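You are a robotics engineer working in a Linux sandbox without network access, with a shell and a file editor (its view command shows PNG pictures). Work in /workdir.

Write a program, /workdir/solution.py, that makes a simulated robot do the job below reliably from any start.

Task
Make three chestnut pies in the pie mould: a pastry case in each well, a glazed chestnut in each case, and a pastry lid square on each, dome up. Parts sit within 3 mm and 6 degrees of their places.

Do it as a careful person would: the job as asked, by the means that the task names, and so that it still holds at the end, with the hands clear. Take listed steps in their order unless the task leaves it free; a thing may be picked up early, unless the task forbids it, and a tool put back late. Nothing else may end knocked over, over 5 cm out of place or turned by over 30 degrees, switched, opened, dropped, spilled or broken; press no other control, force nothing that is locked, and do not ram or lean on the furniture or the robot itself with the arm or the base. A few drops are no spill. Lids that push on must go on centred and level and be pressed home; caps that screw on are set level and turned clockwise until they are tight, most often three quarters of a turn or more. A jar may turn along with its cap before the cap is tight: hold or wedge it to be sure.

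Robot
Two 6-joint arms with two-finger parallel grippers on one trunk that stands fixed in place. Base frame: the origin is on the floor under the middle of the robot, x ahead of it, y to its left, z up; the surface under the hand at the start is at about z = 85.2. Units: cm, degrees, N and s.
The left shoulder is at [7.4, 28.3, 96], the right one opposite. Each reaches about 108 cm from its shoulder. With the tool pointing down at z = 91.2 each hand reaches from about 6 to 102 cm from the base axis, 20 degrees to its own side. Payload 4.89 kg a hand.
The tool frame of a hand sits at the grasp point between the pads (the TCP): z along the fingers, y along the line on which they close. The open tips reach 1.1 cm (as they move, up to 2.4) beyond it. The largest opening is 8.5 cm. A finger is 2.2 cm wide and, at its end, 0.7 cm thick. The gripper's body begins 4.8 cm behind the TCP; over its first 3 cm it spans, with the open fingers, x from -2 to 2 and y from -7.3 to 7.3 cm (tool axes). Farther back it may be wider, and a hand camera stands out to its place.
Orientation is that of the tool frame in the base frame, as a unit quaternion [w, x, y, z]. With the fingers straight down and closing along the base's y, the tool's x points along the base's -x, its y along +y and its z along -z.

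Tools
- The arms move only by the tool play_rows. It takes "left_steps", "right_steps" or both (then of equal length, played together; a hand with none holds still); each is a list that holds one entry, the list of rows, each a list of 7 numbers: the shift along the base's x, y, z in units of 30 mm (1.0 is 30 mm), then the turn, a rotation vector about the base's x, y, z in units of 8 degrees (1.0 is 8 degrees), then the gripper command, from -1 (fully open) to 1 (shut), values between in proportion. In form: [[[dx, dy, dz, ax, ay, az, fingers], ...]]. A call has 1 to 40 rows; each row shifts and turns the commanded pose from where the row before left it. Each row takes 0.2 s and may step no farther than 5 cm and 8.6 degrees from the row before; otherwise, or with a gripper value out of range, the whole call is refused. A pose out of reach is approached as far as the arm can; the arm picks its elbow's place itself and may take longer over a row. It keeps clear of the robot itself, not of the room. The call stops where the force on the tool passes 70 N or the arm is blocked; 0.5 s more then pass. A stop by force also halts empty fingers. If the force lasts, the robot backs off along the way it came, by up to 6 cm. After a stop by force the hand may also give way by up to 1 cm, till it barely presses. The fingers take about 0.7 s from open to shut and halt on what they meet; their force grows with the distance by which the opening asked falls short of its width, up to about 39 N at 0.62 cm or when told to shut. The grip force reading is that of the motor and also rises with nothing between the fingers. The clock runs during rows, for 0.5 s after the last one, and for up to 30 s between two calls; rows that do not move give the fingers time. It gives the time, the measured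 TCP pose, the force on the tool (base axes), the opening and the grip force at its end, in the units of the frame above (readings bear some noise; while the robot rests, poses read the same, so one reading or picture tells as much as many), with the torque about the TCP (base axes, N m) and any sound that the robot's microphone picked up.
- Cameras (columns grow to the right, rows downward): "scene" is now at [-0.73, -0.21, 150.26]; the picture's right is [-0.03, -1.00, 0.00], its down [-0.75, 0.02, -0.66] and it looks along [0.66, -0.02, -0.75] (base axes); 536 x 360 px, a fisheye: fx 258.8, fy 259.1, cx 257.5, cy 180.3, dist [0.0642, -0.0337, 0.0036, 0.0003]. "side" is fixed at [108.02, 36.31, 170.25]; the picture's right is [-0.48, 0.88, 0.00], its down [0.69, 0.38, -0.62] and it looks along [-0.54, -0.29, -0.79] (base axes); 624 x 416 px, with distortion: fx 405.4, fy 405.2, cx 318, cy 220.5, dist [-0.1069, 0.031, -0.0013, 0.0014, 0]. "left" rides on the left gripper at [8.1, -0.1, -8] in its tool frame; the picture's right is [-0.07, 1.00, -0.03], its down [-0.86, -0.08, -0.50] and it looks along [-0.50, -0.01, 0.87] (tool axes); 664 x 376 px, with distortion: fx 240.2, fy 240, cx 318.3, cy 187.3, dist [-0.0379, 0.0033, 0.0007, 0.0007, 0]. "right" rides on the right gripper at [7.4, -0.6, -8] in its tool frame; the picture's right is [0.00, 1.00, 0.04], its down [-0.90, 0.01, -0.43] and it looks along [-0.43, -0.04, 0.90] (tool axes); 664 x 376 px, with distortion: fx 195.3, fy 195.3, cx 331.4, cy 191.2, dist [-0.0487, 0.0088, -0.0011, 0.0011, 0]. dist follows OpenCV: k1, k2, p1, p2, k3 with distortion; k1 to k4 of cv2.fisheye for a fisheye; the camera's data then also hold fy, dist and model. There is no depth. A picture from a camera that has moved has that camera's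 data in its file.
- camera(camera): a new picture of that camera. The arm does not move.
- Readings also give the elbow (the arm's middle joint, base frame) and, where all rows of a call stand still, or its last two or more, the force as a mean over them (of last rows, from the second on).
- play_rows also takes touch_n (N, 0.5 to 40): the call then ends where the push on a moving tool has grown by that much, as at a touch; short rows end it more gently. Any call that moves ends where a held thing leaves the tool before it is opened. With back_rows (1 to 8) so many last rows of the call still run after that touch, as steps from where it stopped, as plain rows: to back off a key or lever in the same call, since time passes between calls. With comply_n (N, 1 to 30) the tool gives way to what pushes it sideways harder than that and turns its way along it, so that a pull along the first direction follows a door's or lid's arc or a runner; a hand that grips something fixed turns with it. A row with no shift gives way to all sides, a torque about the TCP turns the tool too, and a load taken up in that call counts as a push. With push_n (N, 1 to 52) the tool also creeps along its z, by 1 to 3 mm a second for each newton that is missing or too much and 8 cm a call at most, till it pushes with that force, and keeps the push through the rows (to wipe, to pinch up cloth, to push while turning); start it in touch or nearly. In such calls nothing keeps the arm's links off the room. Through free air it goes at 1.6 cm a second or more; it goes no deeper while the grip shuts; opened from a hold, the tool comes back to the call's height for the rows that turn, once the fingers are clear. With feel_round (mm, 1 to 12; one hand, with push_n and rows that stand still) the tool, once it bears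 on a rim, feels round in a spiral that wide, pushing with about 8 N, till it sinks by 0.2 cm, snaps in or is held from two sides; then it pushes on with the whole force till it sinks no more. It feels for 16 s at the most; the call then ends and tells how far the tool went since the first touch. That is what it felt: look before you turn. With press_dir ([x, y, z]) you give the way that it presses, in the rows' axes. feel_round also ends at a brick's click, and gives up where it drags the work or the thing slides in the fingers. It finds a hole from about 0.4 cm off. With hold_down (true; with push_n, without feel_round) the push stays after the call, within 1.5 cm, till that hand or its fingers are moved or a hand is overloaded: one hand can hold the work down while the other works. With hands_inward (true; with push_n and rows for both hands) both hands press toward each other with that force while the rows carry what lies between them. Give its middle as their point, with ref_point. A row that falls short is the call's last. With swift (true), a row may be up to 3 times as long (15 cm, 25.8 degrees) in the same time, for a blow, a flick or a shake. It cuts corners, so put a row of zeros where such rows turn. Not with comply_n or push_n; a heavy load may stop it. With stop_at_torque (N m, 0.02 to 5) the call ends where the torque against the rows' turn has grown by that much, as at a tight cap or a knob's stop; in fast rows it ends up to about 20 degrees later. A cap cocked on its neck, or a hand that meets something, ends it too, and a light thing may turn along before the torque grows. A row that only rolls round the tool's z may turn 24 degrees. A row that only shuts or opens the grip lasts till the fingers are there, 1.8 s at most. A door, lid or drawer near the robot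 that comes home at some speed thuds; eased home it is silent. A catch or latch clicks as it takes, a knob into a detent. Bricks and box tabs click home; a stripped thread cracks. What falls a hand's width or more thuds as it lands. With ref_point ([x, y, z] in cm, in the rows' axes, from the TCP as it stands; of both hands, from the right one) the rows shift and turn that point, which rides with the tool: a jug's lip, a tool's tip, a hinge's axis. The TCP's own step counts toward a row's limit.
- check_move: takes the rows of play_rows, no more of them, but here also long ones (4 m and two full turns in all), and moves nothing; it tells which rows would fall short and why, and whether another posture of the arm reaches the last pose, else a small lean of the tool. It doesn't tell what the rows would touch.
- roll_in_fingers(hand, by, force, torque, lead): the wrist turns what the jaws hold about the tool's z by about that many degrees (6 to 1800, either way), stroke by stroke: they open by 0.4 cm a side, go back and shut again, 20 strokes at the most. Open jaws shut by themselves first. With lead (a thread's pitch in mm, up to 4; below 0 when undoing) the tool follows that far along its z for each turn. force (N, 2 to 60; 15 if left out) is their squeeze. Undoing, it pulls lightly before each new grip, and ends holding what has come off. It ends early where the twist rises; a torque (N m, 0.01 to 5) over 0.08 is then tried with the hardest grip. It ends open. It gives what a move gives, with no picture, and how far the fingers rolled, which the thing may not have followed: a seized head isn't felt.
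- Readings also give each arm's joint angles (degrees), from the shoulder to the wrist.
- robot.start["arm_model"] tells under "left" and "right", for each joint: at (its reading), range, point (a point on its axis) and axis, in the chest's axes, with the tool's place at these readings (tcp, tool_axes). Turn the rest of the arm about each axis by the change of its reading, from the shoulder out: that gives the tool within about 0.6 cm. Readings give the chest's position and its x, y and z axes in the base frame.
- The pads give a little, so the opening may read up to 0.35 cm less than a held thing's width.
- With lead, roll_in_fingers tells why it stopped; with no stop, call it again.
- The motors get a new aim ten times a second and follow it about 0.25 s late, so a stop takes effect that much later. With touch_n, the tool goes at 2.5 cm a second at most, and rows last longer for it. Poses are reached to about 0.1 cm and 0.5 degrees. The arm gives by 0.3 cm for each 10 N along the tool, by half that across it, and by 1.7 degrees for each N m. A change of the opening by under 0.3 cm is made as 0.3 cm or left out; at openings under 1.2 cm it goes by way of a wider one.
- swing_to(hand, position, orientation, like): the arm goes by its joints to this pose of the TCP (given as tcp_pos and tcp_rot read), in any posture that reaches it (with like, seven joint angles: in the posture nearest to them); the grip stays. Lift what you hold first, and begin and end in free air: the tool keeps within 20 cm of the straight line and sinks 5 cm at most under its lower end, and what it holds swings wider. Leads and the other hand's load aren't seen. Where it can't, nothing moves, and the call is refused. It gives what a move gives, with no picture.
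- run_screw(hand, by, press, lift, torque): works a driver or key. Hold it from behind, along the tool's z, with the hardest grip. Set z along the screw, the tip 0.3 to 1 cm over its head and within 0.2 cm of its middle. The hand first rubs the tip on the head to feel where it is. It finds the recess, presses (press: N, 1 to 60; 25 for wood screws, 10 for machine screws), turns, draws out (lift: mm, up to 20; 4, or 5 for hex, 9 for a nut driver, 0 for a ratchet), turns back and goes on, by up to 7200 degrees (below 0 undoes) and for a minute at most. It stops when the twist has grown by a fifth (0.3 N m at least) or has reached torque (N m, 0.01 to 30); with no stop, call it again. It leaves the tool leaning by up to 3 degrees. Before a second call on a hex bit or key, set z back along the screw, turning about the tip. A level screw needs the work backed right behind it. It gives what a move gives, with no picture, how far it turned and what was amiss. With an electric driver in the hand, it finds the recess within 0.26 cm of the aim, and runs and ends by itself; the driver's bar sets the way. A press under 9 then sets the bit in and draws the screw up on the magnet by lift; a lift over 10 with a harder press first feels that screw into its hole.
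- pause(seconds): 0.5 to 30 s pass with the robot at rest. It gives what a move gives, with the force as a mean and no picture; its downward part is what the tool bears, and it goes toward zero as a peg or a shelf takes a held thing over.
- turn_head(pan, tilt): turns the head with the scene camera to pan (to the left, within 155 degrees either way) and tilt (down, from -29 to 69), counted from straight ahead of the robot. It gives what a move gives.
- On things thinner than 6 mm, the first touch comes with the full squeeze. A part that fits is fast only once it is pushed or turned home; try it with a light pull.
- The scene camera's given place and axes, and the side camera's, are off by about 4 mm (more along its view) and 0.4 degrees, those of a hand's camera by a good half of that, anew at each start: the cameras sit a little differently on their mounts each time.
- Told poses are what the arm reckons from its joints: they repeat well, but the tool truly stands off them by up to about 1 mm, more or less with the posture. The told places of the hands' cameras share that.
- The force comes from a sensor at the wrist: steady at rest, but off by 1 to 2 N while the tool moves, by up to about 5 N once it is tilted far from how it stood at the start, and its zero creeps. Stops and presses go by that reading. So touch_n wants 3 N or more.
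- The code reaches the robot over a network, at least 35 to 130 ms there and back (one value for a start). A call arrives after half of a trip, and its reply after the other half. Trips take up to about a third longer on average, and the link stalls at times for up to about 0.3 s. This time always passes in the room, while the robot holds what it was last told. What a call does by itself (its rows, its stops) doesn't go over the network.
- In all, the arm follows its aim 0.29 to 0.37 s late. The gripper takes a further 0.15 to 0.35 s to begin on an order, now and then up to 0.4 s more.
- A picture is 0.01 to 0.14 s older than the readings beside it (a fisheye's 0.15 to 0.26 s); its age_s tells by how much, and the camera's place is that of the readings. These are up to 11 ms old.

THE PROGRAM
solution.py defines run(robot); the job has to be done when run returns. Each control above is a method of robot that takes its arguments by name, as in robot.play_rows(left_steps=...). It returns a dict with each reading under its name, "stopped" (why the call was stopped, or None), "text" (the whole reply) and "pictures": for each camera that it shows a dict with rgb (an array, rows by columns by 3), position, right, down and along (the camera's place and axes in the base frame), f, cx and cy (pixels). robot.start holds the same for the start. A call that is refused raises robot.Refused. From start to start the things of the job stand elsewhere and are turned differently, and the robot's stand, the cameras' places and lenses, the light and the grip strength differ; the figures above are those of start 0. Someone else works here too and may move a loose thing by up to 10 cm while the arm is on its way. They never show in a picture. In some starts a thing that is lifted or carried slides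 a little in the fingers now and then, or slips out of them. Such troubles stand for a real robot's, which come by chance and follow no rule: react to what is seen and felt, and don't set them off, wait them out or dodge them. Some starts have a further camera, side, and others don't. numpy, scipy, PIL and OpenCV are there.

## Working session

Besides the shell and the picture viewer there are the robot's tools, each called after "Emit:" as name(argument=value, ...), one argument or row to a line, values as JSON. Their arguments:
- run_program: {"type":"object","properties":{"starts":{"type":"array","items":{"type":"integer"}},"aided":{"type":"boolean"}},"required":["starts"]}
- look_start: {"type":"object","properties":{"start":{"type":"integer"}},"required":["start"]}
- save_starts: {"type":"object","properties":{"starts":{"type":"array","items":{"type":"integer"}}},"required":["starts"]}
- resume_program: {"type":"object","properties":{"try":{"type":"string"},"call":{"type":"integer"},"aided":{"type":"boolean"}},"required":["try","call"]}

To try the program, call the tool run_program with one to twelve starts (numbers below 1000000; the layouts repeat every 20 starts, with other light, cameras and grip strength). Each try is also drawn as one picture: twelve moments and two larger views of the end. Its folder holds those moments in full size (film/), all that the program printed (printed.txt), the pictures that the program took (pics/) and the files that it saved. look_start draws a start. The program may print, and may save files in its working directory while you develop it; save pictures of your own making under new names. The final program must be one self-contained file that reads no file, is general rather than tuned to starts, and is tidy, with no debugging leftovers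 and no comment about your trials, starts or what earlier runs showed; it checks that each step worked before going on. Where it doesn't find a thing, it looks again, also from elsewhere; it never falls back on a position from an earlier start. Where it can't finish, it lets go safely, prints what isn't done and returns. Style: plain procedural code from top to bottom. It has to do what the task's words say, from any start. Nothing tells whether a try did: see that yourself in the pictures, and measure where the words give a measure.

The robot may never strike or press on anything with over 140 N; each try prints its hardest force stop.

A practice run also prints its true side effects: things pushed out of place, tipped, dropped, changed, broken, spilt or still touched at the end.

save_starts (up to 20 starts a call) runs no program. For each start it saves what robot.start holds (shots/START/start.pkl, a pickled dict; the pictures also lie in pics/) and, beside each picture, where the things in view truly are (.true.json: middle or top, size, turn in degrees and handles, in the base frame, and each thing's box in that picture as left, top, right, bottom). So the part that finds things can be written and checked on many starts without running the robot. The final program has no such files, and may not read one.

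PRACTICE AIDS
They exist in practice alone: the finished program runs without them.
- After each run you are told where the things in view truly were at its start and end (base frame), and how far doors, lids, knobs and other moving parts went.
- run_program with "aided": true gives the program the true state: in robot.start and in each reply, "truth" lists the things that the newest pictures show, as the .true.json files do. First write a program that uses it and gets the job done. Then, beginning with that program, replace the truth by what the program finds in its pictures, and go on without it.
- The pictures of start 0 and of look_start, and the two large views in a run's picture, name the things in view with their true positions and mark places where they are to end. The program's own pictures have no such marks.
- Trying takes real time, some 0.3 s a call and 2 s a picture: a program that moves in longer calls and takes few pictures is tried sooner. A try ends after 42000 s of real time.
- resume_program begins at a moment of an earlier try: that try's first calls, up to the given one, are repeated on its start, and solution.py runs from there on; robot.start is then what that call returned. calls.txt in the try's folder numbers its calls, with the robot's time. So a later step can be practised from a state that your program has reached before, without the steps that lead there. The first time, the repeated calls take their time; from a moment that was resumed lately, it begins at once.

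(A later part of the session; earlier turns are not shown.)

```bash
cd /workdir/dev && wc -l main.py && sed -n 1,420p main.py
```

```text
1186 main.py
"""Make three chestnut pies in the pie mould: the cases, then the chestnuts, then the lids.

Poses are 4 x 4 matrices in the base frame (cm, degrees); a thing's origin is the middle of its
underside. Things are spotted by colour and measured by fitting their shape to the picture's edges.
"""
from itertools import product
from types import SimpleNamespace as Record

import cv2
import numpy as np
from numpy.linalg import inv, norm
from scipy.ndimage import binary_propagation, convolve1d
from scipy.spatial.transform import Rotation


# ---------------------------------------------------------------- geometry

def frame(shift=(0, 0, 0), turn=(0, 0, 0)):
    pose = np.eye(4)
    pose[:3, :3] = Rotation.from_rotvec(turn, degrees=True).as_matrix()
    pose[:3, 3] = shift
    return pose


def spin(yaw):
    return frame(turn=(0, 0, yaw))


def raised(pose, by):
    return frame((0, 0, by)) @ pose


def turn_of(pose):
    return Rotation.from_matrix(pose[:3, :3]).as_rotvec(degrees=True)


def yaw_of(pose):
    return np.degrees(np.arctan2(pose[1, 0] - pose[0, 1], pose[0, 0] + pose[1, 1]))


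def tilt_of(pose):
    return np.degrees(np.arccos(np.clip(pose[2, 2], -1, 1)))


def levelled(pose):
    return frame(pose[:3, 3]) @ spin(yaw_of(pose))


def apart(a, b):
    """Distance between two poses as seen from above."""
    return norm(a[:2, 3] - b[:2, 3])


def wrap(angle, period=360):
    return (angle + period / 2) % period - period / 2


def placed(pose, points):
    return np.asarray(points, float) @ pose[:3, :3].T + pose[:3, 3]


def moved(pose, shape):
    return [(placed(pose, points), tint) for points, tint in shape]


def ring(half_x, half_y, corner, z):
    """Points round a level rectangle with rounded corners."""
    angle = np.radians(np.arange(4)[:, None] * 90 + np.linspace(0, 90, 7))
    x = np.array([[1], [-1], [-1], [1]]) * (half_x - corner) + corner * np.cos(angle)
    y = np.array([[1], [1], [-1], [-1]]) * (half_y - corner) + corner * np.sin(angle)
    return np.c_[x.ravel(), y.ravel(), np.full(x.size, z)]


def squares(*levels):
    """A body of rounded squares, each given as half width, corner radius and height."""
    return np.vstack([ring(half, half, corner, z) for half, corner, z in levels])


SLICES = -1.39, -1.27, -.96, -.52, .01, .59, 1.09, 1.41


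def skin(places, angles):
    """Points on a chestnut, at these places along y (toward its tip) and at these angles round y."""
    angle, y = np.meshgrid(np.radians(angles), places)
    half = np.interp(y, SLICES, (.56, 1, 1.35, 1.5, 1.45, 1.18, .79, .33))
    points = np.dstack([half * np.cos(angle), y, .83 * half * np.sin(angle)])
    return np.maximum(placed(frame((0, 0, .82), (0, 9, 0)), points), (-np.inf, -np.inf, 0))


# ---------------------------------------------------------------- the things and the robot

# A shape is a list of convex bodies, each with the tint that sets it off from what is around it.
# The first is the thing's outline, the others are marks within it.
DARK, WARM, RED, PALE, ANY = range(5)
WELL_PITCH, MOULD_TOP, CASE_HEIGHT = 8.2, 2.2, 2.9
RIM = (2.79, .84, 2.4), (2.8, .84, 2.81), (2.71, .74, CASE_HEIGHT)
MOUTH = squares((2.25, .64, CASE_HEIGHT)), DARK
SLIT = (.63, -.1, 1.8), (1.51, -.1, 1.62), (1.51, .1, 1.62), (.63, .1, 1.8)
SLITS = [(placed(spin(yaw), SLIT), DARK) for yaw in (45, 135, 225, 315)]
LID = squares((2.67, .9, 0), (2.82, .9, .32), (2.8, .8, .64), (1.45, .8, 1.42), (.65, .5, 1.78))
CROWN, CROWN_RADIUS = (-.08, -.29, 1.55), .91
LEAD = (.5, .2, 0)  # a chestnut rocks to one side as it lands, so it is let go this far to the other
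SHAPES = {
    'mould': [(ring(12.47, 4.29, .8, MOULD_TOP), ANY)],
    'well': [(squares((2.71, .81, MOULD_TOP)), DARK)],
    'dish': [(squares((6.9, 6.89, 1.7)), ANY)],
    'case': [(squares((2.04, .58, 0), *RIM), WARM), MOUTH],
    'seated case': [(squares((2.64, .6, 1.8), *RIM), PALE), MOUTH],
    'lid': [(LID, WARM), *SLITS],
    'seated lid': [(LID, PALE), *SLITS],
    'chestnut': [(np.vstack(skin(SLICES, range(0, 360, 15))), RED)],
}

# wide, shut: the openings for going round a part and for holding it.
# Heights on the part: waist, where it is widest; grip, of the fingertips.
# Heights over the counter: seat and carry, of its underside; floor, the lowest for the fingertips.
# patch: how clearly its colour must stand out; yaws: the turns from which fits set out.
PARTS = {
    'case': Record(width=5.6, wide=6.6, shut=5.25, waist=2.6, grip=1.9, seat=.4, carry=5, floor=2.3,
                   patch=.5, yaws=(0, 30, 60)),
    'chestnut': Record(width=2.9, wide=3.6, shut=2.65, waist=.8, grip=.6, seat=.8, carry=4.8, floor=3.42,
                       patch=.58, yaws=range(0, 360, 45)),
    'lid': Record(width=5.6, wide=6.6, shut=5.25, waist=.32, grip=.02, seat=3.3, carry=5.9, floor=3.38,
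                  patch=.5, yaws=(0, 30, 60)),
}
GOOD, FAIR, TOLERANCE, UPRIGHT = .17, .23, .3, 25
COUNTER_GUESS = 85.2

SIDE = {'left': 1, 'right': -1}
DOWN = np.diag([-1.0, 1, -1, 1])
OPEN, REACH, OUT_OF_REACH = 8.5, 81, 1000
QUARTERS = (0, 90, 180, 270)
LEANS = range(-25, 26, 5)


def body_of(kind, pose=np.eye(4)):
    return placed(pose, SHAPES[kind][0][0])


def tip(gap):
    """How far the fingertips reach beyond the TCP at this opening."""
    return np.sqrt(5.75 ** 2 - (gap / 2 - .55) ** 2) - 3.27


def fingertips(tool, gap):
    return placed(tool, [(x, side * (gap / 2 + y), tip(gap))
                         for side in (-1, 1) for x in (-1.1, 0, 1.1) for y in (0, .7)])


def posture(hand, tool):
    """The arm's stretch, the wrist's twist and height, and the direction in which the arm points."""
    wrist = tool[:3, 3] - 24.2 * tool[:3, 2] - (6, 42 * SIDE[hand], 96)
    heading = np.arctan2(wrist[1], wrist[0]) + SIDE[hand] * np.arcsin(min(1, 13.4 / norm(wrist[:2])))
    outward = np.array([np.cos(heading), np.sin(heading), 0])
    link = np.cross(tool[:3, 2], (-outward[1], outward[0], 0))
    wrist -= 10 * link / norm(link)
    return Record(stretch=np.hypot(wrist @ outward, wrist[2]), height=wrist[2], outward=outward,
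                  twist=abs(wrap(yaw_of(tool @ DOWN) - np.degrees(heading))))


def effort(hand, tool):
    arm = posture(hand, raised(tool, 3.5))
    barred = arm.stretch > REACH or arm.twist > 140 or arm.height < 6 or abs(yaw_of(tool @ DOWN)) > 165
    return OUT_OF_REACH * barred + .3 * max(0, arm.stretch - 72, 22 - arm.stretch) + (arm.twist / 100) ** 2


# ---------------------------------------------------------------- pictures

def project(shot, points):
    seen = placed(inv(shot.eye), points)
    x, y = (seen[..., axis] / np.maximum(seen[..., 2], 1e-3) for axis in (0, 1))
    lens, k, r2 = shot.lens, shot.lens['dist'], x * x + y * y
    if lens.get('model') == 'fisheye':
        r = np.sqrt(r2) + 1e-9
        gain = np.arctan(r) * np.polyval([*k[3::-1], 1], np.arctan(r) ** 2) / r
        u, v = x * gain, y * gain
    else:
        gain = np.polyval([k[4], k[1], k[0], 1], np.minimum(r2, 6))
        u = x * gain + (r2 < 6) * (2 * k[2] * x * y + k[3] * (r2 + 2 * x * x))
        v = y * gain + (r2 < 6) * (2 * k[3] * x * y + k[2] * (r2 + 2 * y * y))
    return np.stack([lens['f'] * u + lens['cx'], lens['fy'] * v + lens['cy']], -1).astype(np.float32)


def sample(image, pixels):
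    return cv2.remap(image, pixels.astype(np.float32), None, cv2.INTER_LINEAR)


def hide(shot, points):
    """Leave what lies behind this convex body out of all measurements."""
    pixels = np.clip(project(shot, points), -3000, 3000).round().astype(np.int32)
    cv2.fillConvexPoly(shot.free, cv2.convexHull(pixels), 0)


def without(shot, bodies):
    """A copy of the shot with these bodies, and a little around them, hidden."""
    view = Record(**{**vars(shot), 'free': shot.free.copy()})
    for body in bodies:
        hide(view, body + .08 * (body - body.mean(0)))
    return view


def hide_gripper(shot, tool, gap):
    pad = 1.25, [(-.12, .12), (.85, .12), (1.55, -.6), (1.55, -4.4), (-.12, -4.4)]
    links = 2.1, [(.3, -3.8), (2.4, -3.6), (4, -6), (3, -9), (-2.5, -9)]
    for side in (-1, 1):
        for half, corners in (pad, links):
            hide(shot, placed(tool, [(x, side * (gap / 2 + y), tip(gap) + z)
                                     for x in (-half, half) for y, z in corners]))
    hide(shot, placed(tool, np.vstack([ring(2.2, 5, 1, -4.8), ring(3.9, 4.5, 3, -7.8)])))


def develop(picture):
    """A map for each tint, counted from the bright counter's colour."""
    eye = np.eye(4)
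    eye[:3] = np.transpose([picture[key] for key in ('right', 'down', 'along', 'position')])
    rgb = cv2.GaussianBlur(np.asarray(picture['rgb'], np.float32), (0, 0), .6)
    maps = np.log(rgb + 12) @ np.float32([[-1, -1, -1], [3, 0, -3], [3, -4, 1], [3.2, .2, -2.8]]).T / 3
    unclipped = maps[rgb.max(2) < 245]
    maps -= np.median(unclipped[unclipped[:, DARK] <= np.percentile(unclipped[:, DARK], 30)], 0)
    return Record(eye=eye, lens=picture, rgb=rgb, maps=cv2.split(maps), free=np.ones(rgb.shape[:2], np.float32))


# ---------------------------------------------------------------- measuring

WIDE = (1, .8, .6, .45, .3, .22, .16, .16)
NARROW = WIDE[3:]


def edges(shot, body, tint, window):
    """For points round the body's outline, find the picture's edge within window cm across it."""
    rim = cv2.convexHull(project(shot, body), returnPoints=False)[:, 0]
    loop = body[np.r_[rim, rim[0]]]
    run = np.r_[0, np.cumsum(norm(np.diff(project(shot, loop), axis=0), axis=1))]
    length = norm(np.diff(loop, axis=0), axis=1).sum()
    stations = np.linspace(0, run[-1], int(np.clip(6 * length, 4, 30 + 1.8 * length)), endpoint=False)
    points = np.transpose([np.interp(stations, run, column) for column in loop.T])
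    pixels = project(shot, points)
    along = np.roll(pixels, -1, 0) - np.roll(pixels, 1, 0)
    normal = along[:, ::-1] * (1, -1) / (norm(along, axis=1)[:, None] + 1e-9)
    normal *= np.sign(np.sum(normal * (pixels - pixels.mean(0))))
    slope = np.sum((project(shot, points[:, None] + .05 * np.eye(3)) - pixels[:, None]) * normal[:, None], 2) / .05

    span = np.clip(window * norm(slope, axis=1), 1.6, 24)
    steps = np.arange(-int(2 * span.max()) - 4, int(2 * span.max()) + 5) / 2
    lines = pixels[:, None] + steps[:, None] * normal[:, None]
    free = sample(shot.free, lines) > .99
    colour, tinted = (convolve1d(sample(image, lines), (.25, .5, .25), 0, mode='wrap')
                      for image in (shot.rgb, shot.maps[DARK if tint == ANY else tint]))
    drop = (tinted[:, 1:-5] - tinted[:, 5:-1]) * (free[:, 1:-5] & free[:, 5:-1]) / .08
    if tint == ANY:
        drop = abs(drop)

    # The tint tells which edge is meant; the plain colours, which blur evenly, tell where it lies.
    change = colour[:, :-4] - colour[:, 4:]
    steep = norm(change - .85 * (tint in (WARM, RED, PALE)) * change.mean(2, keepdims=True), axis=2)
    before, here, after, steps = steep[:, :-2], steep[:, 1:-1], steep[:, 2:], steps[3:-3]
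    offside = (steps / span[:, None]) ** 2
    merit = np.sqrt(np.clip(drop, 0, 4)) * (here >= before) * (here > after) * (1 - offside / 1.5) * (offside < 1)
    pick = np.arange(len(points)), merit.argmax(1)
    miss = steps[pick[1]] + np.clip((after - before)[pick] / (4 * (2 * here - before - after)[pick] + 1e-9), -.25, .25)
    weight = np.clip(1.5 * drop[pick] - .3, 0, 1) * (merit[pick] > 0) * np.clip(1 - (miss / span) ** 2, 0, 1) ** 2
    return Record(points=points, slope=slope, miss=miss, weight=weight, seen=free[:, free.shape[1] // 2 + 3])


def faces(shot, mark):
    """Whether a flat mark is turned toward the camera."""
    normal = np.cross(mark[len(mark) // 4] - mark[0], mark[len(mark) // 2] - mark[0])
    view = shot.eye[:3, 3] - mark.mean(0)
    return normal @ view > .4 * norm(normal) * norm(view)


def fit(shots, shape, guess, slack, windows=WIDE):
    """Move the shape from the guess onto the edges in the shots.

    slack tells how far it is likely to shift along and turn about its own axes; six more numbers
    let the camera shift and turn on its mount as well. outer and inner are the shares of the
    outline and of the marks that found an edge, seen is the share of the outline in view.
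    """
    slack = np.asarray(slack) + 1e-4
    change, pose, eyes = np.zeros(len(slack)), guess, [shot.eye for shot in shots]
    for window in windows:
        stiffness, pull = np.diag(slack ** -2), -change / slack ** 2
        tally = np.zeros((len(shape), 3))
        for shot in shots:
            movers = [(1, pose), (-1, shot.eye)][:len(slack) // 6]
            for index, (body, tint) in enumerate(moved(pose, shape)):
                if tint == DARK and not faces(shot, body):
                    continue
                edge = edges(shot, body, tint, window)
                effect = np.hstack([sign * lever @ mover[:3, :3] for sign, mover in movers for lever in
                                    (edge.slope, np.radians(np.cross(edge.points - mover[:3, 3], edge.slope)))])
                weight = edge.weight / (12 * window) ** 2
                stiffness += effect.T @ (effect * weight[:, None])
                pull += effect.T @ (edge.miss * weight)
                tally[index] += edge.weight[edge.seen].sum(), edge.seen.sum(), len(edge.seen)
        change += np.linalg.solve(stiffness, pull)
        pose = guess @ frame(change[:3], change[3:6])
        mount = frame(change[6:9], change[9:]) if len(slack) > 6 else np.eye(4)
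        for shot, eye in zip(shots, eyes):
            shot.eye = eye @ mount
    outline, marks = tally[0], tally[1:].sum(0)
    outer = outline[0] / max(1, outline[1])
    inner = marks[0] / marks[1] if marks[1] else outer * (marks[2] == 0)
    return Record(pose=pose, mount=mount, outer=outer, inner=inner, seen=outline[1] / outline[2])


def quality(found):
    return found.outer + found.inner


def sure(found):
    return found.outer > .45 and found.inner > .6 and found.seen > .6


def grain(shot, chestnut):
    """How clearly the stripes run toward the tip, if a chestnut lies so; its outline hardly tells."""
    points = placed(chestnut, skin(np.linspace(-.9, .9, 19), range(0, 181, 3)))
    outward, view = points - placed(chestnut, (0, -.3, .6)), shot.eye[:3, 3] - points
    pixels = project(shot, points)
    facing = np.sum(outward * view, 2) > .55 * norm(outward, axis=2) * norm(view, axis=2)
    stripes = np.sign(convolve1d(sample(shot.maps[DARK], pixels), (1, 1, -4, 1, 1)))
    stripes *= facing & (sample(shot.free, pixels) > .99)
    return np.sum(stripes.sum(0) ** 2 / np.maximum(1, abs(stripes).sum(0))) / max(1, abs(stripes).sum())


def best_fit(shot, kind, shape, guess, slack):
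    """Fit a part whose turn is unknown."""
    return max((fit([shot], shape, guess @ spin(yaw), slack) for yaw in PARTS[kind].yaws),
               key=lambda found: quality(found) + (2 * grain(shot, found.pose) if kind == 'chestnut' else 0))


# ---------------------------------------------------------------- spotting

CELL = .25


def top_view(shot, middle, radius, z):
    """The picture's maps laid out on the level plane at height z."""
    steps = np.arange(-radius, radius + CELL / 2, CELL)
    grid = np.stack(np.broadcast_arrays(middle[0] + steps, middle[1] + steps[:, None], z), -1)
    pixels = project(shot, grid)
    return grid, [sample(layer * shot.free, pixels) for layer in shot.maps]


def band_mean(image, inner, outer):
    steps = np.arange(-round(outer / CELL), round(outer / CELL) + 1) * CELL
    distance = np.hypot(steps, steps[:, None])
    kernel = ((distance >= inner) & (distance <= outer)).astype(np.float32)
    return cv2.filter2D(image, -1, kernel / kernel.sum())


def peaks(score, least, spacing, most):
    tops = np.argwhere((score >= cv2.dilate(score, np.ones((5, 5)))) & (score > least))
    found = []
    for cell in tops[np.argsort(-score[tuple(tops.T)])][:200]:
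        if all(norm(cell - other) * CELL > spacing for other in found):
            found.append(tuple(cell))
    return found[:most]


def patches(shot, kind, around, radius, z):
    """A level grid near a pose, and how clearly each cell is amid a patch of the part's colour and size."""
    grid, maps = top_view(shot, around[:2, 3], radius + 6, z)
    mask, width = np.clip((maps[SHAPES[kind][0][1]] - .09) / .08, 0, 1), PARTS[kind].width
    score = band_mean(mask, 0, .43 * width) - band_mean(mask, .62 * width, .88 * width)
    return grid, score * (norm(grid[..., :2] - around[:2, 3], axis=2) < radius)


def spot_parts(shot, kind, around, radius, slack):
    """Fit the part, right side up, to each of its patches near a pose; the best fit comes first."""
    part, shape, middle = PARTS[kind], SHAPES[kind], around[:3, 3]
    grid, score = patches(shot, kind, around, radius, middle[2] + body_of(kind)[:, 2].mean())
    found = [best_fit(shot, kind, shape, frame([*grid[cell][:2], middle[2]]), slack)
             for cell in peaks(score, part.patch, part.width / 2, 12)]
    return sorted(found, key=quality, reverse=True)


def hide_surroundings(shot, tint, known):
    """The shot without the known bodies and without stretches of the tint that run out of view."""
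    view = without(shot, known)
    tinted = shot.maps[tint] * view.free > .1
    border = cv2.erode(shot.free, np.ones((3, 3)), borderValue=0) == 0
    view.free[binary_propagation(border & tinted, mask=tinted)] = 0
    return view


def spot_stray(shots, kind, around, radius):
    """The middle of the clearest patch of the part's colour that the shots agree on, just above a pose."""
    best, middle = .25, None
    for rise in np.arange(.5, 5, .5):
        grids, scores = zip(*(patches(shot, kind, around, radius, around[2, 3] + rise) for shot in shots))
        score = np.mean(scores, 0) - .02 * abs(rise - 2)
        if score.max() > best:
            best, middle = score.max(), frame(grids[0].reshape(-1, 3)[score.argmax()])
    return middle


def spot_mould(shot, shape, around, radius, slack):
    """Find three dark or pastry-coloured wells in a row and fit the mould to them."""
    middle = around[:3, 3]
    grid, maps = top_view(shot, middle, radius + 13, middle[2] + MOULD_TOP)
    well = -1
    for layer in (maps[DARK], 2 * maps[WARM]):
        border = band_mean(layer, 3.3, 4)
        unevenness = np.sqrt(abs(band_mean(layer ** 2, 3.3, 4) - border ** 2))
        well = np.maximum(well, band_mean(layer, 0, 2.2) - border - unevenness)
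    yaws, rows = np.arange(0, 180, 4), []
    for yaw in yaws:
        shift = spin(yaw)[:2, 0] * WELL_PITCH / CELL
        rows.append(np.min([cv2.warpAffine(well, np.c_[np.eye(2), k * shift], well.shape) for k in (-1, 0, 1)], 0))
    rows = np.dstack(rows)
    found = [fit([shot], shape, frame([*grid[cell][:2], middle[2]]) @ spin(yaws[rows[cell].argmax()] + half), slack)
             for cell in peaks(rows.max(2), .05, 2, 4) for half in (0, 180)]
    return max((f for f in found if f.inner > .5 and quality(f) > 1.05), key=quality, default=None)


def spot_dish(shot, chestnut, counter):
    """The middle of the dish that this chestnut lies in, if it lies in one."""
    grid, maps = top_view(shot, chestnut[:3, 3], 14, counter + 1.7)
    score = band_mean(np.minimum(np.hypot(*np.gradient(maps[DARK])), .06), 6.7, 7.05)
```

```bash
cd /workdir && tail -60 runs/043_start417/log.txt; ls data/043_start417 | head -5; ls data/043_start417 | wc -l; cat dev/dent.py | head -40; cat dev/ev2.py
```

```text
1332    survey [ 67.36 -15.63  86.3 ] (none true t16 d2.9)
1332 BRING  lid [(64 -17 1.00), (69 -11 1.00)]
1339   pic 189 bring
1339    spot_parts lid -> [<69.19 -11.01 87.80 y47.7 t0.6> o0.76 i0.98 s1.00, <74.53 -4.98 87.88 y47.9 t0.6> o0.73 i0.95 s1.00]
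1341   pic 190 strays
1341    spot_parts lid -> [<69.04 -11.00 88.12 y47.7 t0.9> o0.76 i0.73 s1.00, <74.43 -4.95 88.03 y48.0 t0.9> o0.71 i0.65 s1.00]
1341    stray <67.14 -15.99 86.80 y0.0 t0.0>
1341    stray None
1341 SURVEY  lid <67.14 -15.99 86.80 y0.0 t0.0> [B, B, B, B, B, B, B, B]
1343   pic 191 survey
1348   pic 192 survey
1356   pic 193 survey
1356    stray <67.47 -16.16 86.30 y0.0 t0.0>
1356    survey [ 67.14 -15.99  86.8 ] (none true t16 d2.3)
1356 BRING  lid [(64 -17 1.00)]
1363   pic 194 bring
1363    spot_parts lid -> [<69.08 -11.04 87.87 y47.8 t0.3> o0.54 i0.95 s1.00]
1365   pic 195 strays
1365    spot_parts lid -> [<68.89 -11.09 88.11 y48.4 t0.9> o0.61 i0.60 s1.00]
1365    stray <67.42 -15.85 86.30 y0.0 t0.0>
1365    stray None
1365 SURVEY  lid <67.42 -15.85 86.30 y0.0 t0.0> [B, B, B, B, B, B, B, B]
1367   pic 196 survey
1372   pic 197 survey
1380   pic 198 survey
1380    stray <67.50 -16.27 86.30 y0.0 t0.0>
1380    survey [ 67.42 -15.85  86.3 ] (none true t16 d2.9)
1391   pic 199 overviews
1391    spot_parts lid -> []
1391 BRING  lid [(35 5 0.23)]
1396   pic 200 bring
1396    spot_parts lid -> []
1397   pic 201 strays
1397    stray None
1402   pic 202 overviews
1402    spot_parts lid -> []
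1402 BRING  lid [(54 20 0.20)]
1406   pic 203 bring
1406    spot_parts lid -> []
1408   pic 204 strays
1408    stray None
1410   pic 205 overviews
1410    spot_parts lid -> []
1410 BRING  lid [(52 -44 0.16)]
1420   pic 206 bring
1420    spot_parts lid -> []
1422   pic 207 strays
1422    stray None
1429   pic 208 overviews
1429    spot_parts lid -> []
1429 BRING  lid [(22 -1 0.22)]
1433   pic 209 bring
1435   pic 210 strays
1435    stray None
1444   pic 211 overviews
1444    spot_parts lid -> []
1448   pic 212 overviews
1448    spot_parts lid -> [<75.99 -3.27 84.80 y45.6 t0.0> o0.43 i0.49 s1.00]
1454 PRINT not done: no lid at its place in well 1
1454   pic 213 run
000.png
001.png
002.png
003.png
004.png
215
from ev2 import *; import sys
def scale_fit(sh,shape,T):
    """x, y scale at the true height"""
    s=np.ones(2)
    for w in (.4,.3,.2,.16,.12,.12):
        A=[];b=[]
        for body,tint in moved(T@np.diag([*s,1,1]),shape):
            e=edges(sh,body,tint,w); q=placed(inv(T),e.points); sl=e.slope@T[:3,:3]
            J=np.c_[sl[:,:2],np.radians(np.cross(q,sl)[:,2]),sl[:,:2]*q[:,:2]]; W=np.sqrt(e.weight)
            A.append(J*W[:,None]); b.append(e.miss*W)
        d=np.linalg.lstsq(np.vstack(A),np.concatenate(b),rcond=None)[0]
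        T=T@frame((*d[:2],0),(0,0,d[2])); s*=1+d[3:]
    return s,T
def lazy(n):
    S=pickle.load(open('/workdir/data/%s/shots.pkl'%n,'rb'))
    for i,s in enumerate(S): s['i']=i; s['n']=n
    return S
def pic(s): s['pic']['rgb']=cv2.imread('/workdir/data/%s/%03d.png'%(s['n'],s['i']))[...,::-1].copy(); return s
if __name__=='__main__':
  for n in runs(*sys.argv[1:]):
    seen=set(); out=[]
    for s in lazy(n):
        if s['tag']!='inspect': continue
        j=job_of(s); p=placed(s['tool'],(4,0,9)); w=min(range(3),key=lambda w:norm(seat(j,w)[:3,3]-p))
        if len(j.wells[w]) not in (0,2): continue
        k=list(PARTS)[len(j.wells[w])]; T,t=near(s,k,seat(j,w,k)[:3,3])
        if t is None or t['tilt'] or apart(T,seat(j,w))>1 or (k,w) in seen: continue
        seen.add((k,w)); sh=shot_of(pic(s)); T=frame(T[:3,3])@spin(yaw_of(T)+90*round((yaw_of(s['tool']@DOWN)-yaw_of(T))/90))
        sc,_=scale_fit(sh,SHAPES['seated '+k],T); out.append('%s%d/%d'%(k[0],*np.round(560*(1-sc))))
    print(n,*out)
from ds import *; import main; from main import *
np.set_printoptions(precision=2,suppress=True,linewidth=170)
NAMES={'pastry case':'case','pastry lid':'lid','glazed chestnut':'chestnut','pie mould':'mould','shallow chestnut dish':'dish'}
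H={'case':2.9,'lid':1.8,'chestnut':2.1,'mould':2.2,'dish':1.7}
def true(s,kind): return [(frame([*t['centre'][:2],t['centre'][2]-H[kind]/2 if t['tilt'] else (t['foot_top_z'][0]+t['foot_top_z'][1]+t['centre'][2])/3-H[kind]/2],(0,0,t['yaw'])),t) for t in s['truth'] or [] if NAMES.get(t['name'])==kind]
def near(s,kind,p): return min(true(s,kind),key=lambda a:norm(a[0][:3,3]-p),default=(None,None))
def F(T): return '<%.2f %.2f %.2f y%.1f t%.1f>' % (*T[:3, 3], yaw_of(T), tilt_of(T))
def shot_of(s):
    sh=develop(s['pic'])
    if s['hand'] in SIDE:
        if s.get('mount') is not None: sh.eye=sh.eye@s['mount']
        hide_gripper(sh,s['tool'],s['gap'])
    return sh
def job_of(s): return Record(mould=s['mould'],wells=s['wells'],counters={},hand=s['hand'],aim=s['tool'])
def overlay(sh,shape,T,size=300,pad=.8,window=.16):
    E=[edges(sh,b,t,window) for b,t in moved(T,shape)]; uv=np.vstack([project(sh,e.points) for e in E]); w=np.concatenate([e.weight for e in E])
    c=(uv.min(0)+uv.max(0))/2; z=size/(2*pad*(uv.max(0)-uv.min(0)).max()); A=np.c_[z*np.eye(2),size/2-z*c]
    im=cv2.warpAffine((255*(sh.lens['rgb']/255.)**.75).astype(np.uint8),A,(size,size),flags=cv2.INTER_CUBIC)
    for p,k in zip(uv*z+A[:,2],w): cv2.circle(im,tuple(int(16*x) for x in np.clip(p,-999,999)),14,(0,255,0) if k>.3 else (255,0,0),-1,cv2.LINE_AA,4)
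    return im
def label(im,t): cv2.putText(im,str(t),(3,14),0,.45,(255,255,0),1,cv2.LINE_AA); return im
def true_wells(s,M):
    W=[{},{},{}]
    for i in range(3):
        for k in PARTS:
            for T,_ in true(s,k):
                d=(inv(M)@T)[:3,3]-(8.2*(i-1),0,PARTS[k].seat)
                if norm(d[:2])<1 and abs(d[2])<.4: W[i][k]=inv(M)@T
    return W
def calibrated(name):
    """all shots with mounts from the calibration views, height set by the truth"""
    S=load(name); mounts={}
    for h in SIDE:
        C=[s for s in S if s['tag'] in('calib',) and s['hand']==h]
        if not C:
            I=[s['i'] for s in S if s['tag']=='calibrate' and s['hand']==h]
            if not I: continue
            C=S[I[-1]-3:I[-1]+1]
        sh=[shot_of({**s,'mount':None}) for s in C]; M=true(C[0],'mould')[0][0]
        f=fit(sh,mould_shape(Record(mould=M,wells=true_wells(C[0],M))),M,(2,2,1,0,0,10,.3,.3,.3,.25,.25,.25)); dz=M[2,3]-f.pose[2,3]
        mounts[h]=Record(m=f.mount@inv(sh[0].eye)@raised(sh[0].eye,dz),f=f,M=M,Mv=raised(f.pose,dz),dz=dz)
    for s in S:
        s['kind']={'nut':'chestnut'}.get(s.get('kind'),s.get('kind'))
        s['shot']=shot_of({**s,'mount':mounts[s['hand']].m if s['hand'] in mounts else None})
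    return S,mounts
def runs(*pats): return sorted(d.split('/')[-1] for p in pats for d in glob.glob('/workdir/data/%s*'%p))
```

```bash
cd /workdir/dev && sed -n 420,800p main.py
```

```text
    score = band_mean(np.minimum(np.hypot(*np.gradient(maps[DARK])), .06), 6.7, 7.05)
    score[norm(grid[..., :2] - chestnut[:2, 3], axis=2) > 5.8] = 0
    for cell in peaks(score, 0, 1, 3):
        found = fit([shot], SHAPES['dish'], frame([*grid[cell][:2], counter]), (1, 1, 0, 0, 0, 0), (.5, .4, .4))
        if found.outer > .5:
            return found.pose
    return None


# ---------------------------------------------------------------- moving

def attempt(job, action, *arguments):
    """Carry out an action; if something goes wrong, say what and give None."""
    try:
        return action(job, *arguments)
    except (RuntimeError, job.robot.Refused) as trouble:
        print('trouble:', trouble)
        return None


def reading(job, name):
    return job.readings[f'{job.hand}_{name}']


def tool(job):
    pose = frame(reading(job, 'tcp_pos'))
    pose[:3, :3] = Rotation.from_quat(np.roll(reading(job, 'tcp_rot'), -1)).as_matrix()
    return pose


def counter(job):
    return job.counters.get(job.hand, job.mould[2, 3])


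def split(pose):
    """A tool pose as position, yaw and lean; the arm moves along straight lines in these."""
    yaw = yaw_of(pose @ DOWN)
    return np.r_[pose[:3, 3], yaw, turn_of(pose @ DOWN @ spin(-yaw))]


def join(values):
    return frame(values[:3], values[4:]) @ spin(values[3]) @ DOWN


def play(job, steps, **options):
    """Play steps (shift and turn) with the working hand; gives the reason for a stop, or None."""
    rows = [[*map(float, step / np.repeat((3, 8), 3)), 1 - 2 * float(job.gap) / OPEN] for step in steps]
    for first in range(0, len(rows), 40):
        reply = job.robot.play_rows(**{job.hand + '_steps': [rows[first:first + 40]]}, **options)
        job.readings.update(reply)
        if reply['stopped']:
            job.aim = tool(job)
            if 'left the tool' in reply['stopped']:
                job.left_at = frame(-2.5 * np.mean(steps, 0)[:3]) @ job.aim
            return reply['stopped']
    return None


def grip(job, gap):
    """Set the opening and wait until the fingers are at rest; on soft pastry they may spring back once."""
    job.gap, before = gap, np.inf
    for _ in range(10):
        stop = play(job, np.zeros((1, 6)))
        if not stop and abs(reading(job, 'finger_gap') - before) < .05:
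            return
        before = reading(job, 'finger_gap')


def move(job, goal, pace=4, feel=False):
    """Ease to the goal at up to pace cm a row; with feel, a touch ends the move. Gives the distance left."""
    for _ in range(3):
        start, way = split(job.aim), split(goal) - split(job.aim)
        count = int(1 + 1.55 * max(norm(way[:3]) / pace, (abs(way[3]) + norm(way[4:])) / 8.2))
        path = [job.aim]
        for t in np.arange(1, count + 1) / count:
            pose = join(start + way * (3 * t ** 2 - 2 * t ** 3))
            arm = posture(job.hand, pose)
            pose[:3, 3] -= 1.1 * max(0, arm.stretch - REACH) * arm.outward
            path.append(pose)
        steps = [np.r_[(b - a)[:3, 3], turn_of(b @ inv(a))] for a, b in zip(path, path[1:])]
        stop = play(job, steps, **({'touch_n': 4} if feel else {}))
        if stop and 'left the tool' not in stop:
            if not feel:
                raise RuntimeError(stop)
            break
        error = inv(path[-1]) @ tool(job)
        if not stop and norm(error[:3, 3]) < .4 and norm(turn_of(error)) < 2:
            job.aim = join(.7 * split(path[-1]) + .3 * split(tool(job)))
            break
        job.aim = tool(job)
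    return norm((tool(job) - goal)[:3, 3])


def above(job, pose, height=8.5):
    """The pose, raised to this height over the counter if it is lower."""
    return raised(pose, max(0, counter(job) + height - pose[2, 3]))


def on_counter(job, pose):
    return frame([*pose[:2, 3], counter(job)]) @ spin(yaw_of(pose))


def travel(job, goal, gap=None):
    """Go to the goal by way of a height that is clear of everything, setting the opening up there."""
    if above(job, job.aim)[2, 3] > job.aim[2, 3] + .2:
        move(job, above(job, job.aim), pace=2)
    job.gap = gap or job.gap
    move(job, above(job, goal))
    if goal[2, 3] < above(job, goal)[2, 3]:
        move(job, goal, pace=2)


def park(job):
    if not job.parked:
        move(job, above(job, job.aim, 20))
        travel(job, frame((40, 58 * SIDE[job.hand], counter(job) + 31)) @ DOWN, OPEN)
        job.parked = True


def use(job, hand):
    """Work with this hand from now on, the other one being out of the way."""
    if hand != job.hand:
        park(job)
        job.hand = hand
        job.aim, job.gap = tool(job), OPEN
    job.parked = False


# ---------------------------------------------------------------- planning

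def seat(job, well, kind=None, follow=.5):
    """Where a part belongs; one that goes in or on a case follows that share of the case's offset."""
    place = np.array([WELL_PITCH * (well - 1), 0, PARTS[kind].seat if kind else 0])
    if kind in ('chestnut', 'lid'):
        place[:2] += follow * (job.wells[well]['case'][:2, 3] - place[:2])
    return job.mould @ frame(place)


def misfit(job, kind, well, pose):
    """How far a part is off the middle of its well or of its case; 6 degrees count as 0.3 cm."""
    turn = 0 if kind == 'chestnut' else abs(wrap(yaw_of(pose) - yaw_of(job.mould), 90))
    return max(turn / 20, *(apart(pose, seat(job, well, kind, follow)) for follow in (0, 1)))


def open_wells(job, kind):
    return [well for well, content in enumerate(job.wells) if len(content) == list(PARTS).index(kind)]


def over_mould(job, pose):
    return (abs((inv(job.mould) @ pose)[:2, 3]) < (13, 4.8)).all()


def hand_on(height, gap, lean):
    """The tool in a thing's frame, with the fingertips at this height, leaning about their closing line."""
    height = max(height, 1.1 * np.sin(np.radians(abs(lean))))
    return frame((0, 0, height), (0, lean, 0)) @ frame((0, 0, tip(gap))) @ DOWN


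def easiest(job, places, height, gap):
    """The tool on one of these places, leaning as little as the arm's reach allows."""
    hands = [(place @ hand_on(height, gap, lean), abs(lean)) for place in places for lean in LEANS]
    return min(hands, key=lambda hand: effort(job.hand, hand[0]) + hand[1])[0]


def in_mould(job):
    return [body_of(kind, job.mould @ pose) for content in job.wells for kind, pose in content.items()]


def obstacles(job, others):
    """The outlines and tops of these bodies, of the mould and of what is in it."""
    return [(cv2.convexHull(body[:, :2].astype(np.float32)), body[:, 2].max())
            for body in [*others, body_of('mould', job.mould), *in_mould(job)]]


def crowding(hand, gap, outlines):
    """How deep the open fingers would reach into the obstacles, a margin included."""
    backs = placed(hand, [(x, side * (gap / 2 + y), tip(gap) - z)
                          for side in (-1, 1) for x in (-1.1, 0, 1.1) for y, z in ((.7, 0), (1.4, .7))]).tolist()
    return sum(max([0] + [cv2.pointPolygonTest(outline, (x, y), True) + .3 for x, y, z in backs if z < top])
               for outline, top in outlines)


def best_put(job, hand, kind, hold, wells):
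    """Cost, well and quarter turn for setting a part down; from beside the mould the camera sees most."""
    return min((effort(hand, raised(seat(job, well), max(2, PARTS[kind].seat)) @ spin(yaw) @ hold)
                + (0 if yaw % 180 else 4) + .4 * rank, well, yaw)
               for rank, well in enumerate(wells) for yaw in QUARTERS)


def plan(job, hand, kind, pose, wells, others=()):
    """The easiest way for this hand to take the part to one of the wells, shunning grips that failed."""
    part, outlines, options = PARTS[kind], obstacles(job, others), []
    wells = sorted(wells, key=lambda well: -apart(seat(job, well), pose))
    for lean in LEANS:
        hold = hand_on(part.grip, part.shut, lean)
        put, well, _ = best_put(job, hand, kind, hold, wells)
        for yaw in range(0, 360, 15) if kind == 'chestnut' else QUARTERS:
            take = pose @ spin(yaw) @ hold
            cost = put + effort(hand, take) + .8 * abs(lean) + 10 * abs(take[2, 1])
            cost += 25 * crowding(take, part.wide, outlines) + 12 * (kind == 'chestnut' and yaw % 180 != 90)
            cost += 15 * failures_of(job, take)
            options.append(Record(cost=cost, hand=hand, pose=pose, yaw=yaw, hold=hold, well=well))
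    return min(options, key=lambda option: option.cost)


def failures_of(job, hand):
    return sum(apart(hand, failed) < 1.5 and abs(hand[:3, 1] @ failed[:3, 1]) > .93 for failed in job.failed_grips)


# ---------------------------------------------------------------- looking

def snap(job):
    shot = develop(job.robot.camera(camera=job.hand)['pictures'][job.hand])
    shot.eye = shot.eye @ job.mounts[job.hand]
    hide_gripper(shot, tool(job), reading(job, 'finger_gap'))
    return shot


def look(job, target, height, yaws=None, roll=0, slant=.27):
    """Take a picture from above the target, with the first of the yaws that needs the least lean."""
    outward = posture(job.hand, levelled(target) @ DOWN).outward
    yaws = yaws or [np.degrees(np.arctan2(outward[1], outward[0])) + roll]
    views = [frame(target[:3, 3], lean * np.array([outward[1], -outward[0], 0])) @ spin(yaw)
             @ frame((8 - slant * height, 0, height - 8)) @ DOWN for lean in range(0, 44, 4) for yaw in yaws]
    view = next((view for view in views if effort(job.hand, view) < OUT_OF_REACH), views[-len(yaws)])
    travel(job, view, OPEN if job.taken_at is None else None)
    return snap(job)


def overviews(job):
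    """Pictures of the whole workplace: from the head, then from one hand position after another."""
    park(job)
    yield develop(job.robot.camera(camera='scene')['pictures']['scene'])
    for x, y in ((40, 45), (70, 45), (70, 10), (40, 10), (40, -25), (70, -25)):
        use(job, 'left' if y > 0 else 'right')
        yield look(job, frame((x, y, counter(job))), 42)


def mould_shape(job, but=None):
    """The mould as it looks with what has been put into it."""
    shape = list(SHAPES['mould'])
    for well, content in enumerate(job.wells):
        if well == but:
            continue
        if 'lid' in content:
            (lid, _), *slits = moved(content['lid'], SHAPES['seated lid'])
            shape += [(np.vstack([lid, placed(content['case'], SHAPES['seated case'][0][0])]), PALE), *slits]
        elif 'case' in content:
            shape += moved(content['case'], SHAPES['seated case'])
        else:
            shape += moved(inv(job.mould) @ seat(job, well), SHAPES['well'])
    return shape


def track_mould(job, shot, but=None):
    """Bring the mould's pose up to date; False if the shot doesn't show it where it was."""
    found = fit([shot], mould_shape(job, but), job.mould, (.3, .3, .1, 0, 0, .5), NARROW)
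    there = quality(found) > 1.12 and apart(found.pose, job.mould) < .3
    if there:
        job.mould = raised(found.pose, (job.mould - found.pose)[2, 3])
    return there


def follow_mould(job):
    """Find the mould near where it was; gives the shot that shows it."""
    for height, roll in ((28, 0), (38, 0), (38, -60), (38, 60)):
        shot = look(job, job.mould, height, roll=roll)
        found = spot_mould(shot, mould_shape(job), job.mould, 14, (2, 2, job.hand not in job.counters, 0, 0, 10))
        if found:
            same_way = abs(wrap(yaw_of(found.pose) - yaw_of(job.mould))) < 90
            job.mould = found.pose @ spin(0 if same_way else 180)
            return shot
    job.mould_seen = False
    raise RuntimeError('the mould is not where it was')


def find_mould(job):
    for shot in job.mould_search:
        found = spot_mould(shot, mould_shape(job), job.mould, 50, (2, 2, 1, 0, 0, 10))
        if found:
            job.mould, job.mould_seen = found.pose, True
            return


def calibrate(job):
    """Learn how the hand's camera sits from views of the mould, and the counter's height by a touch on it."""
    shots = [follow_mould(job)]
    shots += [look(job, job.mould, height, roll=roll) for height, roll in ((22, -80), (17, 0), (22, 80))]
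    found = fit(shots, mould_shape(job), job.mould, (2, 2, 1, 0, 0, 10, .3, .3, .3, .25, .25, .25))
    if any(quality(fit([shot], mould_shape(job), found.pose, np.zeros(6), [.16])) < 1.05 for shot in shots):
        raise RuntimeError('the views of the mould do not agree')
    job.mould, gap = found.pose, 6.8
    astride = easiest(job, [seat(job, well) @ spin(yaw) for well in range(3) for yaw in QUARTERS], MOULD_TOP, gap)
    travel(job, raised(astride, 3), gap)
    move(job, raised(astride, .7), pace=.5, feel=True)
    left = move(job, raised(astride, -1.1), pace=.1, feel=True)
    error = fingertips(tool(job), gap)[:, 2].min() - MOULD_TOP - job.mould[2, 3]
    if left < .25 or error > .8:
        raise RuntimeError('the fingers did not meet the mould where it was seen')
    job.mould = raised(job.mould, error)
    job.counters[job.hand] = job.mould[2, 3]
    job.mounts[job.hand] = job.mounts[job.hand] @ found.mount @ inv(shots[2].eye) @ raised(shots[2].eye, error)


def loose_slack(kind):
    return (2, 2, .5, 0, 0, 40) if kind == 'chestnut' else (2, 2, .8, 10, 10, 40)


def settled(pose):
    return levelled(pose) if tilt_of(pose) < 3 else pose


def loose_parts(job, kind, shot, around):
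    """Name and pose of the upright parts in the shot that have yet to go into the mould."""
    near = [(name, settled(found.pose)) for name in list(PARTS)[list(PARTS).index(kind):]
            for found in spot_parts(shot, name, around, 14, loose_slack(name))
            if sure(found) and tilt_of(found.pose) < UPRIGHT]
    done = [job.mould @ content[kind] for content in job.wells if kind in content]
    return [(name, pose) for name, pose in near if all(apart(pose, other) > 2 for other in done)]


def neighbours(near, pose):
    return [body_of(name, other) for name, other in near if apart(other, pose) > 2]


# ---------------------------------------------------------------- taking and placing

def holding(job):
    """Whether the fingers hold something; in doubt they are given time, then closed a little more."""
    for closer in (0, .3):
        if reading(job, 'finger_force') < .5:
            grip(job, job.gap - closer)
    return reading(job, 'finger_force') >= .5


def close_on(job, kind, hand):
    """Go down round the part and take hold of it."""
    part = PARTS[kind]
    grip(job, part.wide)
    if move(job, hand @ frame((0, 0, -1.7)), pace=.7, feel=True) > .35 or move(job, hand, pace=.25, feel=True) > .35:
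        job.failed_grips.append(hand)
        raise RuntimeError(f'the fingers met something on the way to a {kind}')
    grip(job, part.shut)
    if kind == 'chestnut' and reading(job, 'finger_force') < 4:
        grip(job, part.shut - .3)
    if not holding(job):
        job.failed_grips.append(hand)
        let_go(job, kind)
        raise RuntimeError(f'the fingers found no {kind}')


def let_go(job, kind):
    grip(job, PARTS[kind].wide)
    job.taken_at = None
    move(job, job.aim @ frame((0, 0, -2.5)), pace=1)


def put_back(job, kind):
    """Set the held part down where it was taken, or on whatever it meets on the way down."""
    if job.taken_at is not None and holding(job):
        attempt(job, travel, above(job, job.taken_at, 10))
        move(job, raised(job.aim, (job.taken_at - job.aim)[2, 3]), pace=.3, feel=True)
        job.left_at = job.aim
        let_go(job, kind)
    job.taken_at = None


def draw_inward(job, chestnut, dish):
    """Shift a chestnut away from the dish's wall, with the fingers closing along the wall."""
    part, outward = PARTS['chestnut'], (chestnut - dish)[:3, 3] * (1, 1, 0) / apart(chestnut, dish)
    along = frame(chestnut[:3, 3] - .5 * outward) @ spin(np.degrees(np.arctan2(outward[1], outward[0])))
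    hand = easiest(job, [along, along @ spin(180)], part.grip + .1, part.shut)
    if failures_of(job, hand) > 1:
        return False
    close_on(job, 'chestnut', hand)
    move(job, frame(-(apart(chestnut, dish) - 2.2) * outward + (0, 0, .1)) @ job.aim, pace=.5, feel=True)
    let_go(job, 'chestnut')
    return True


def pick(job, kind, way, shot):
```

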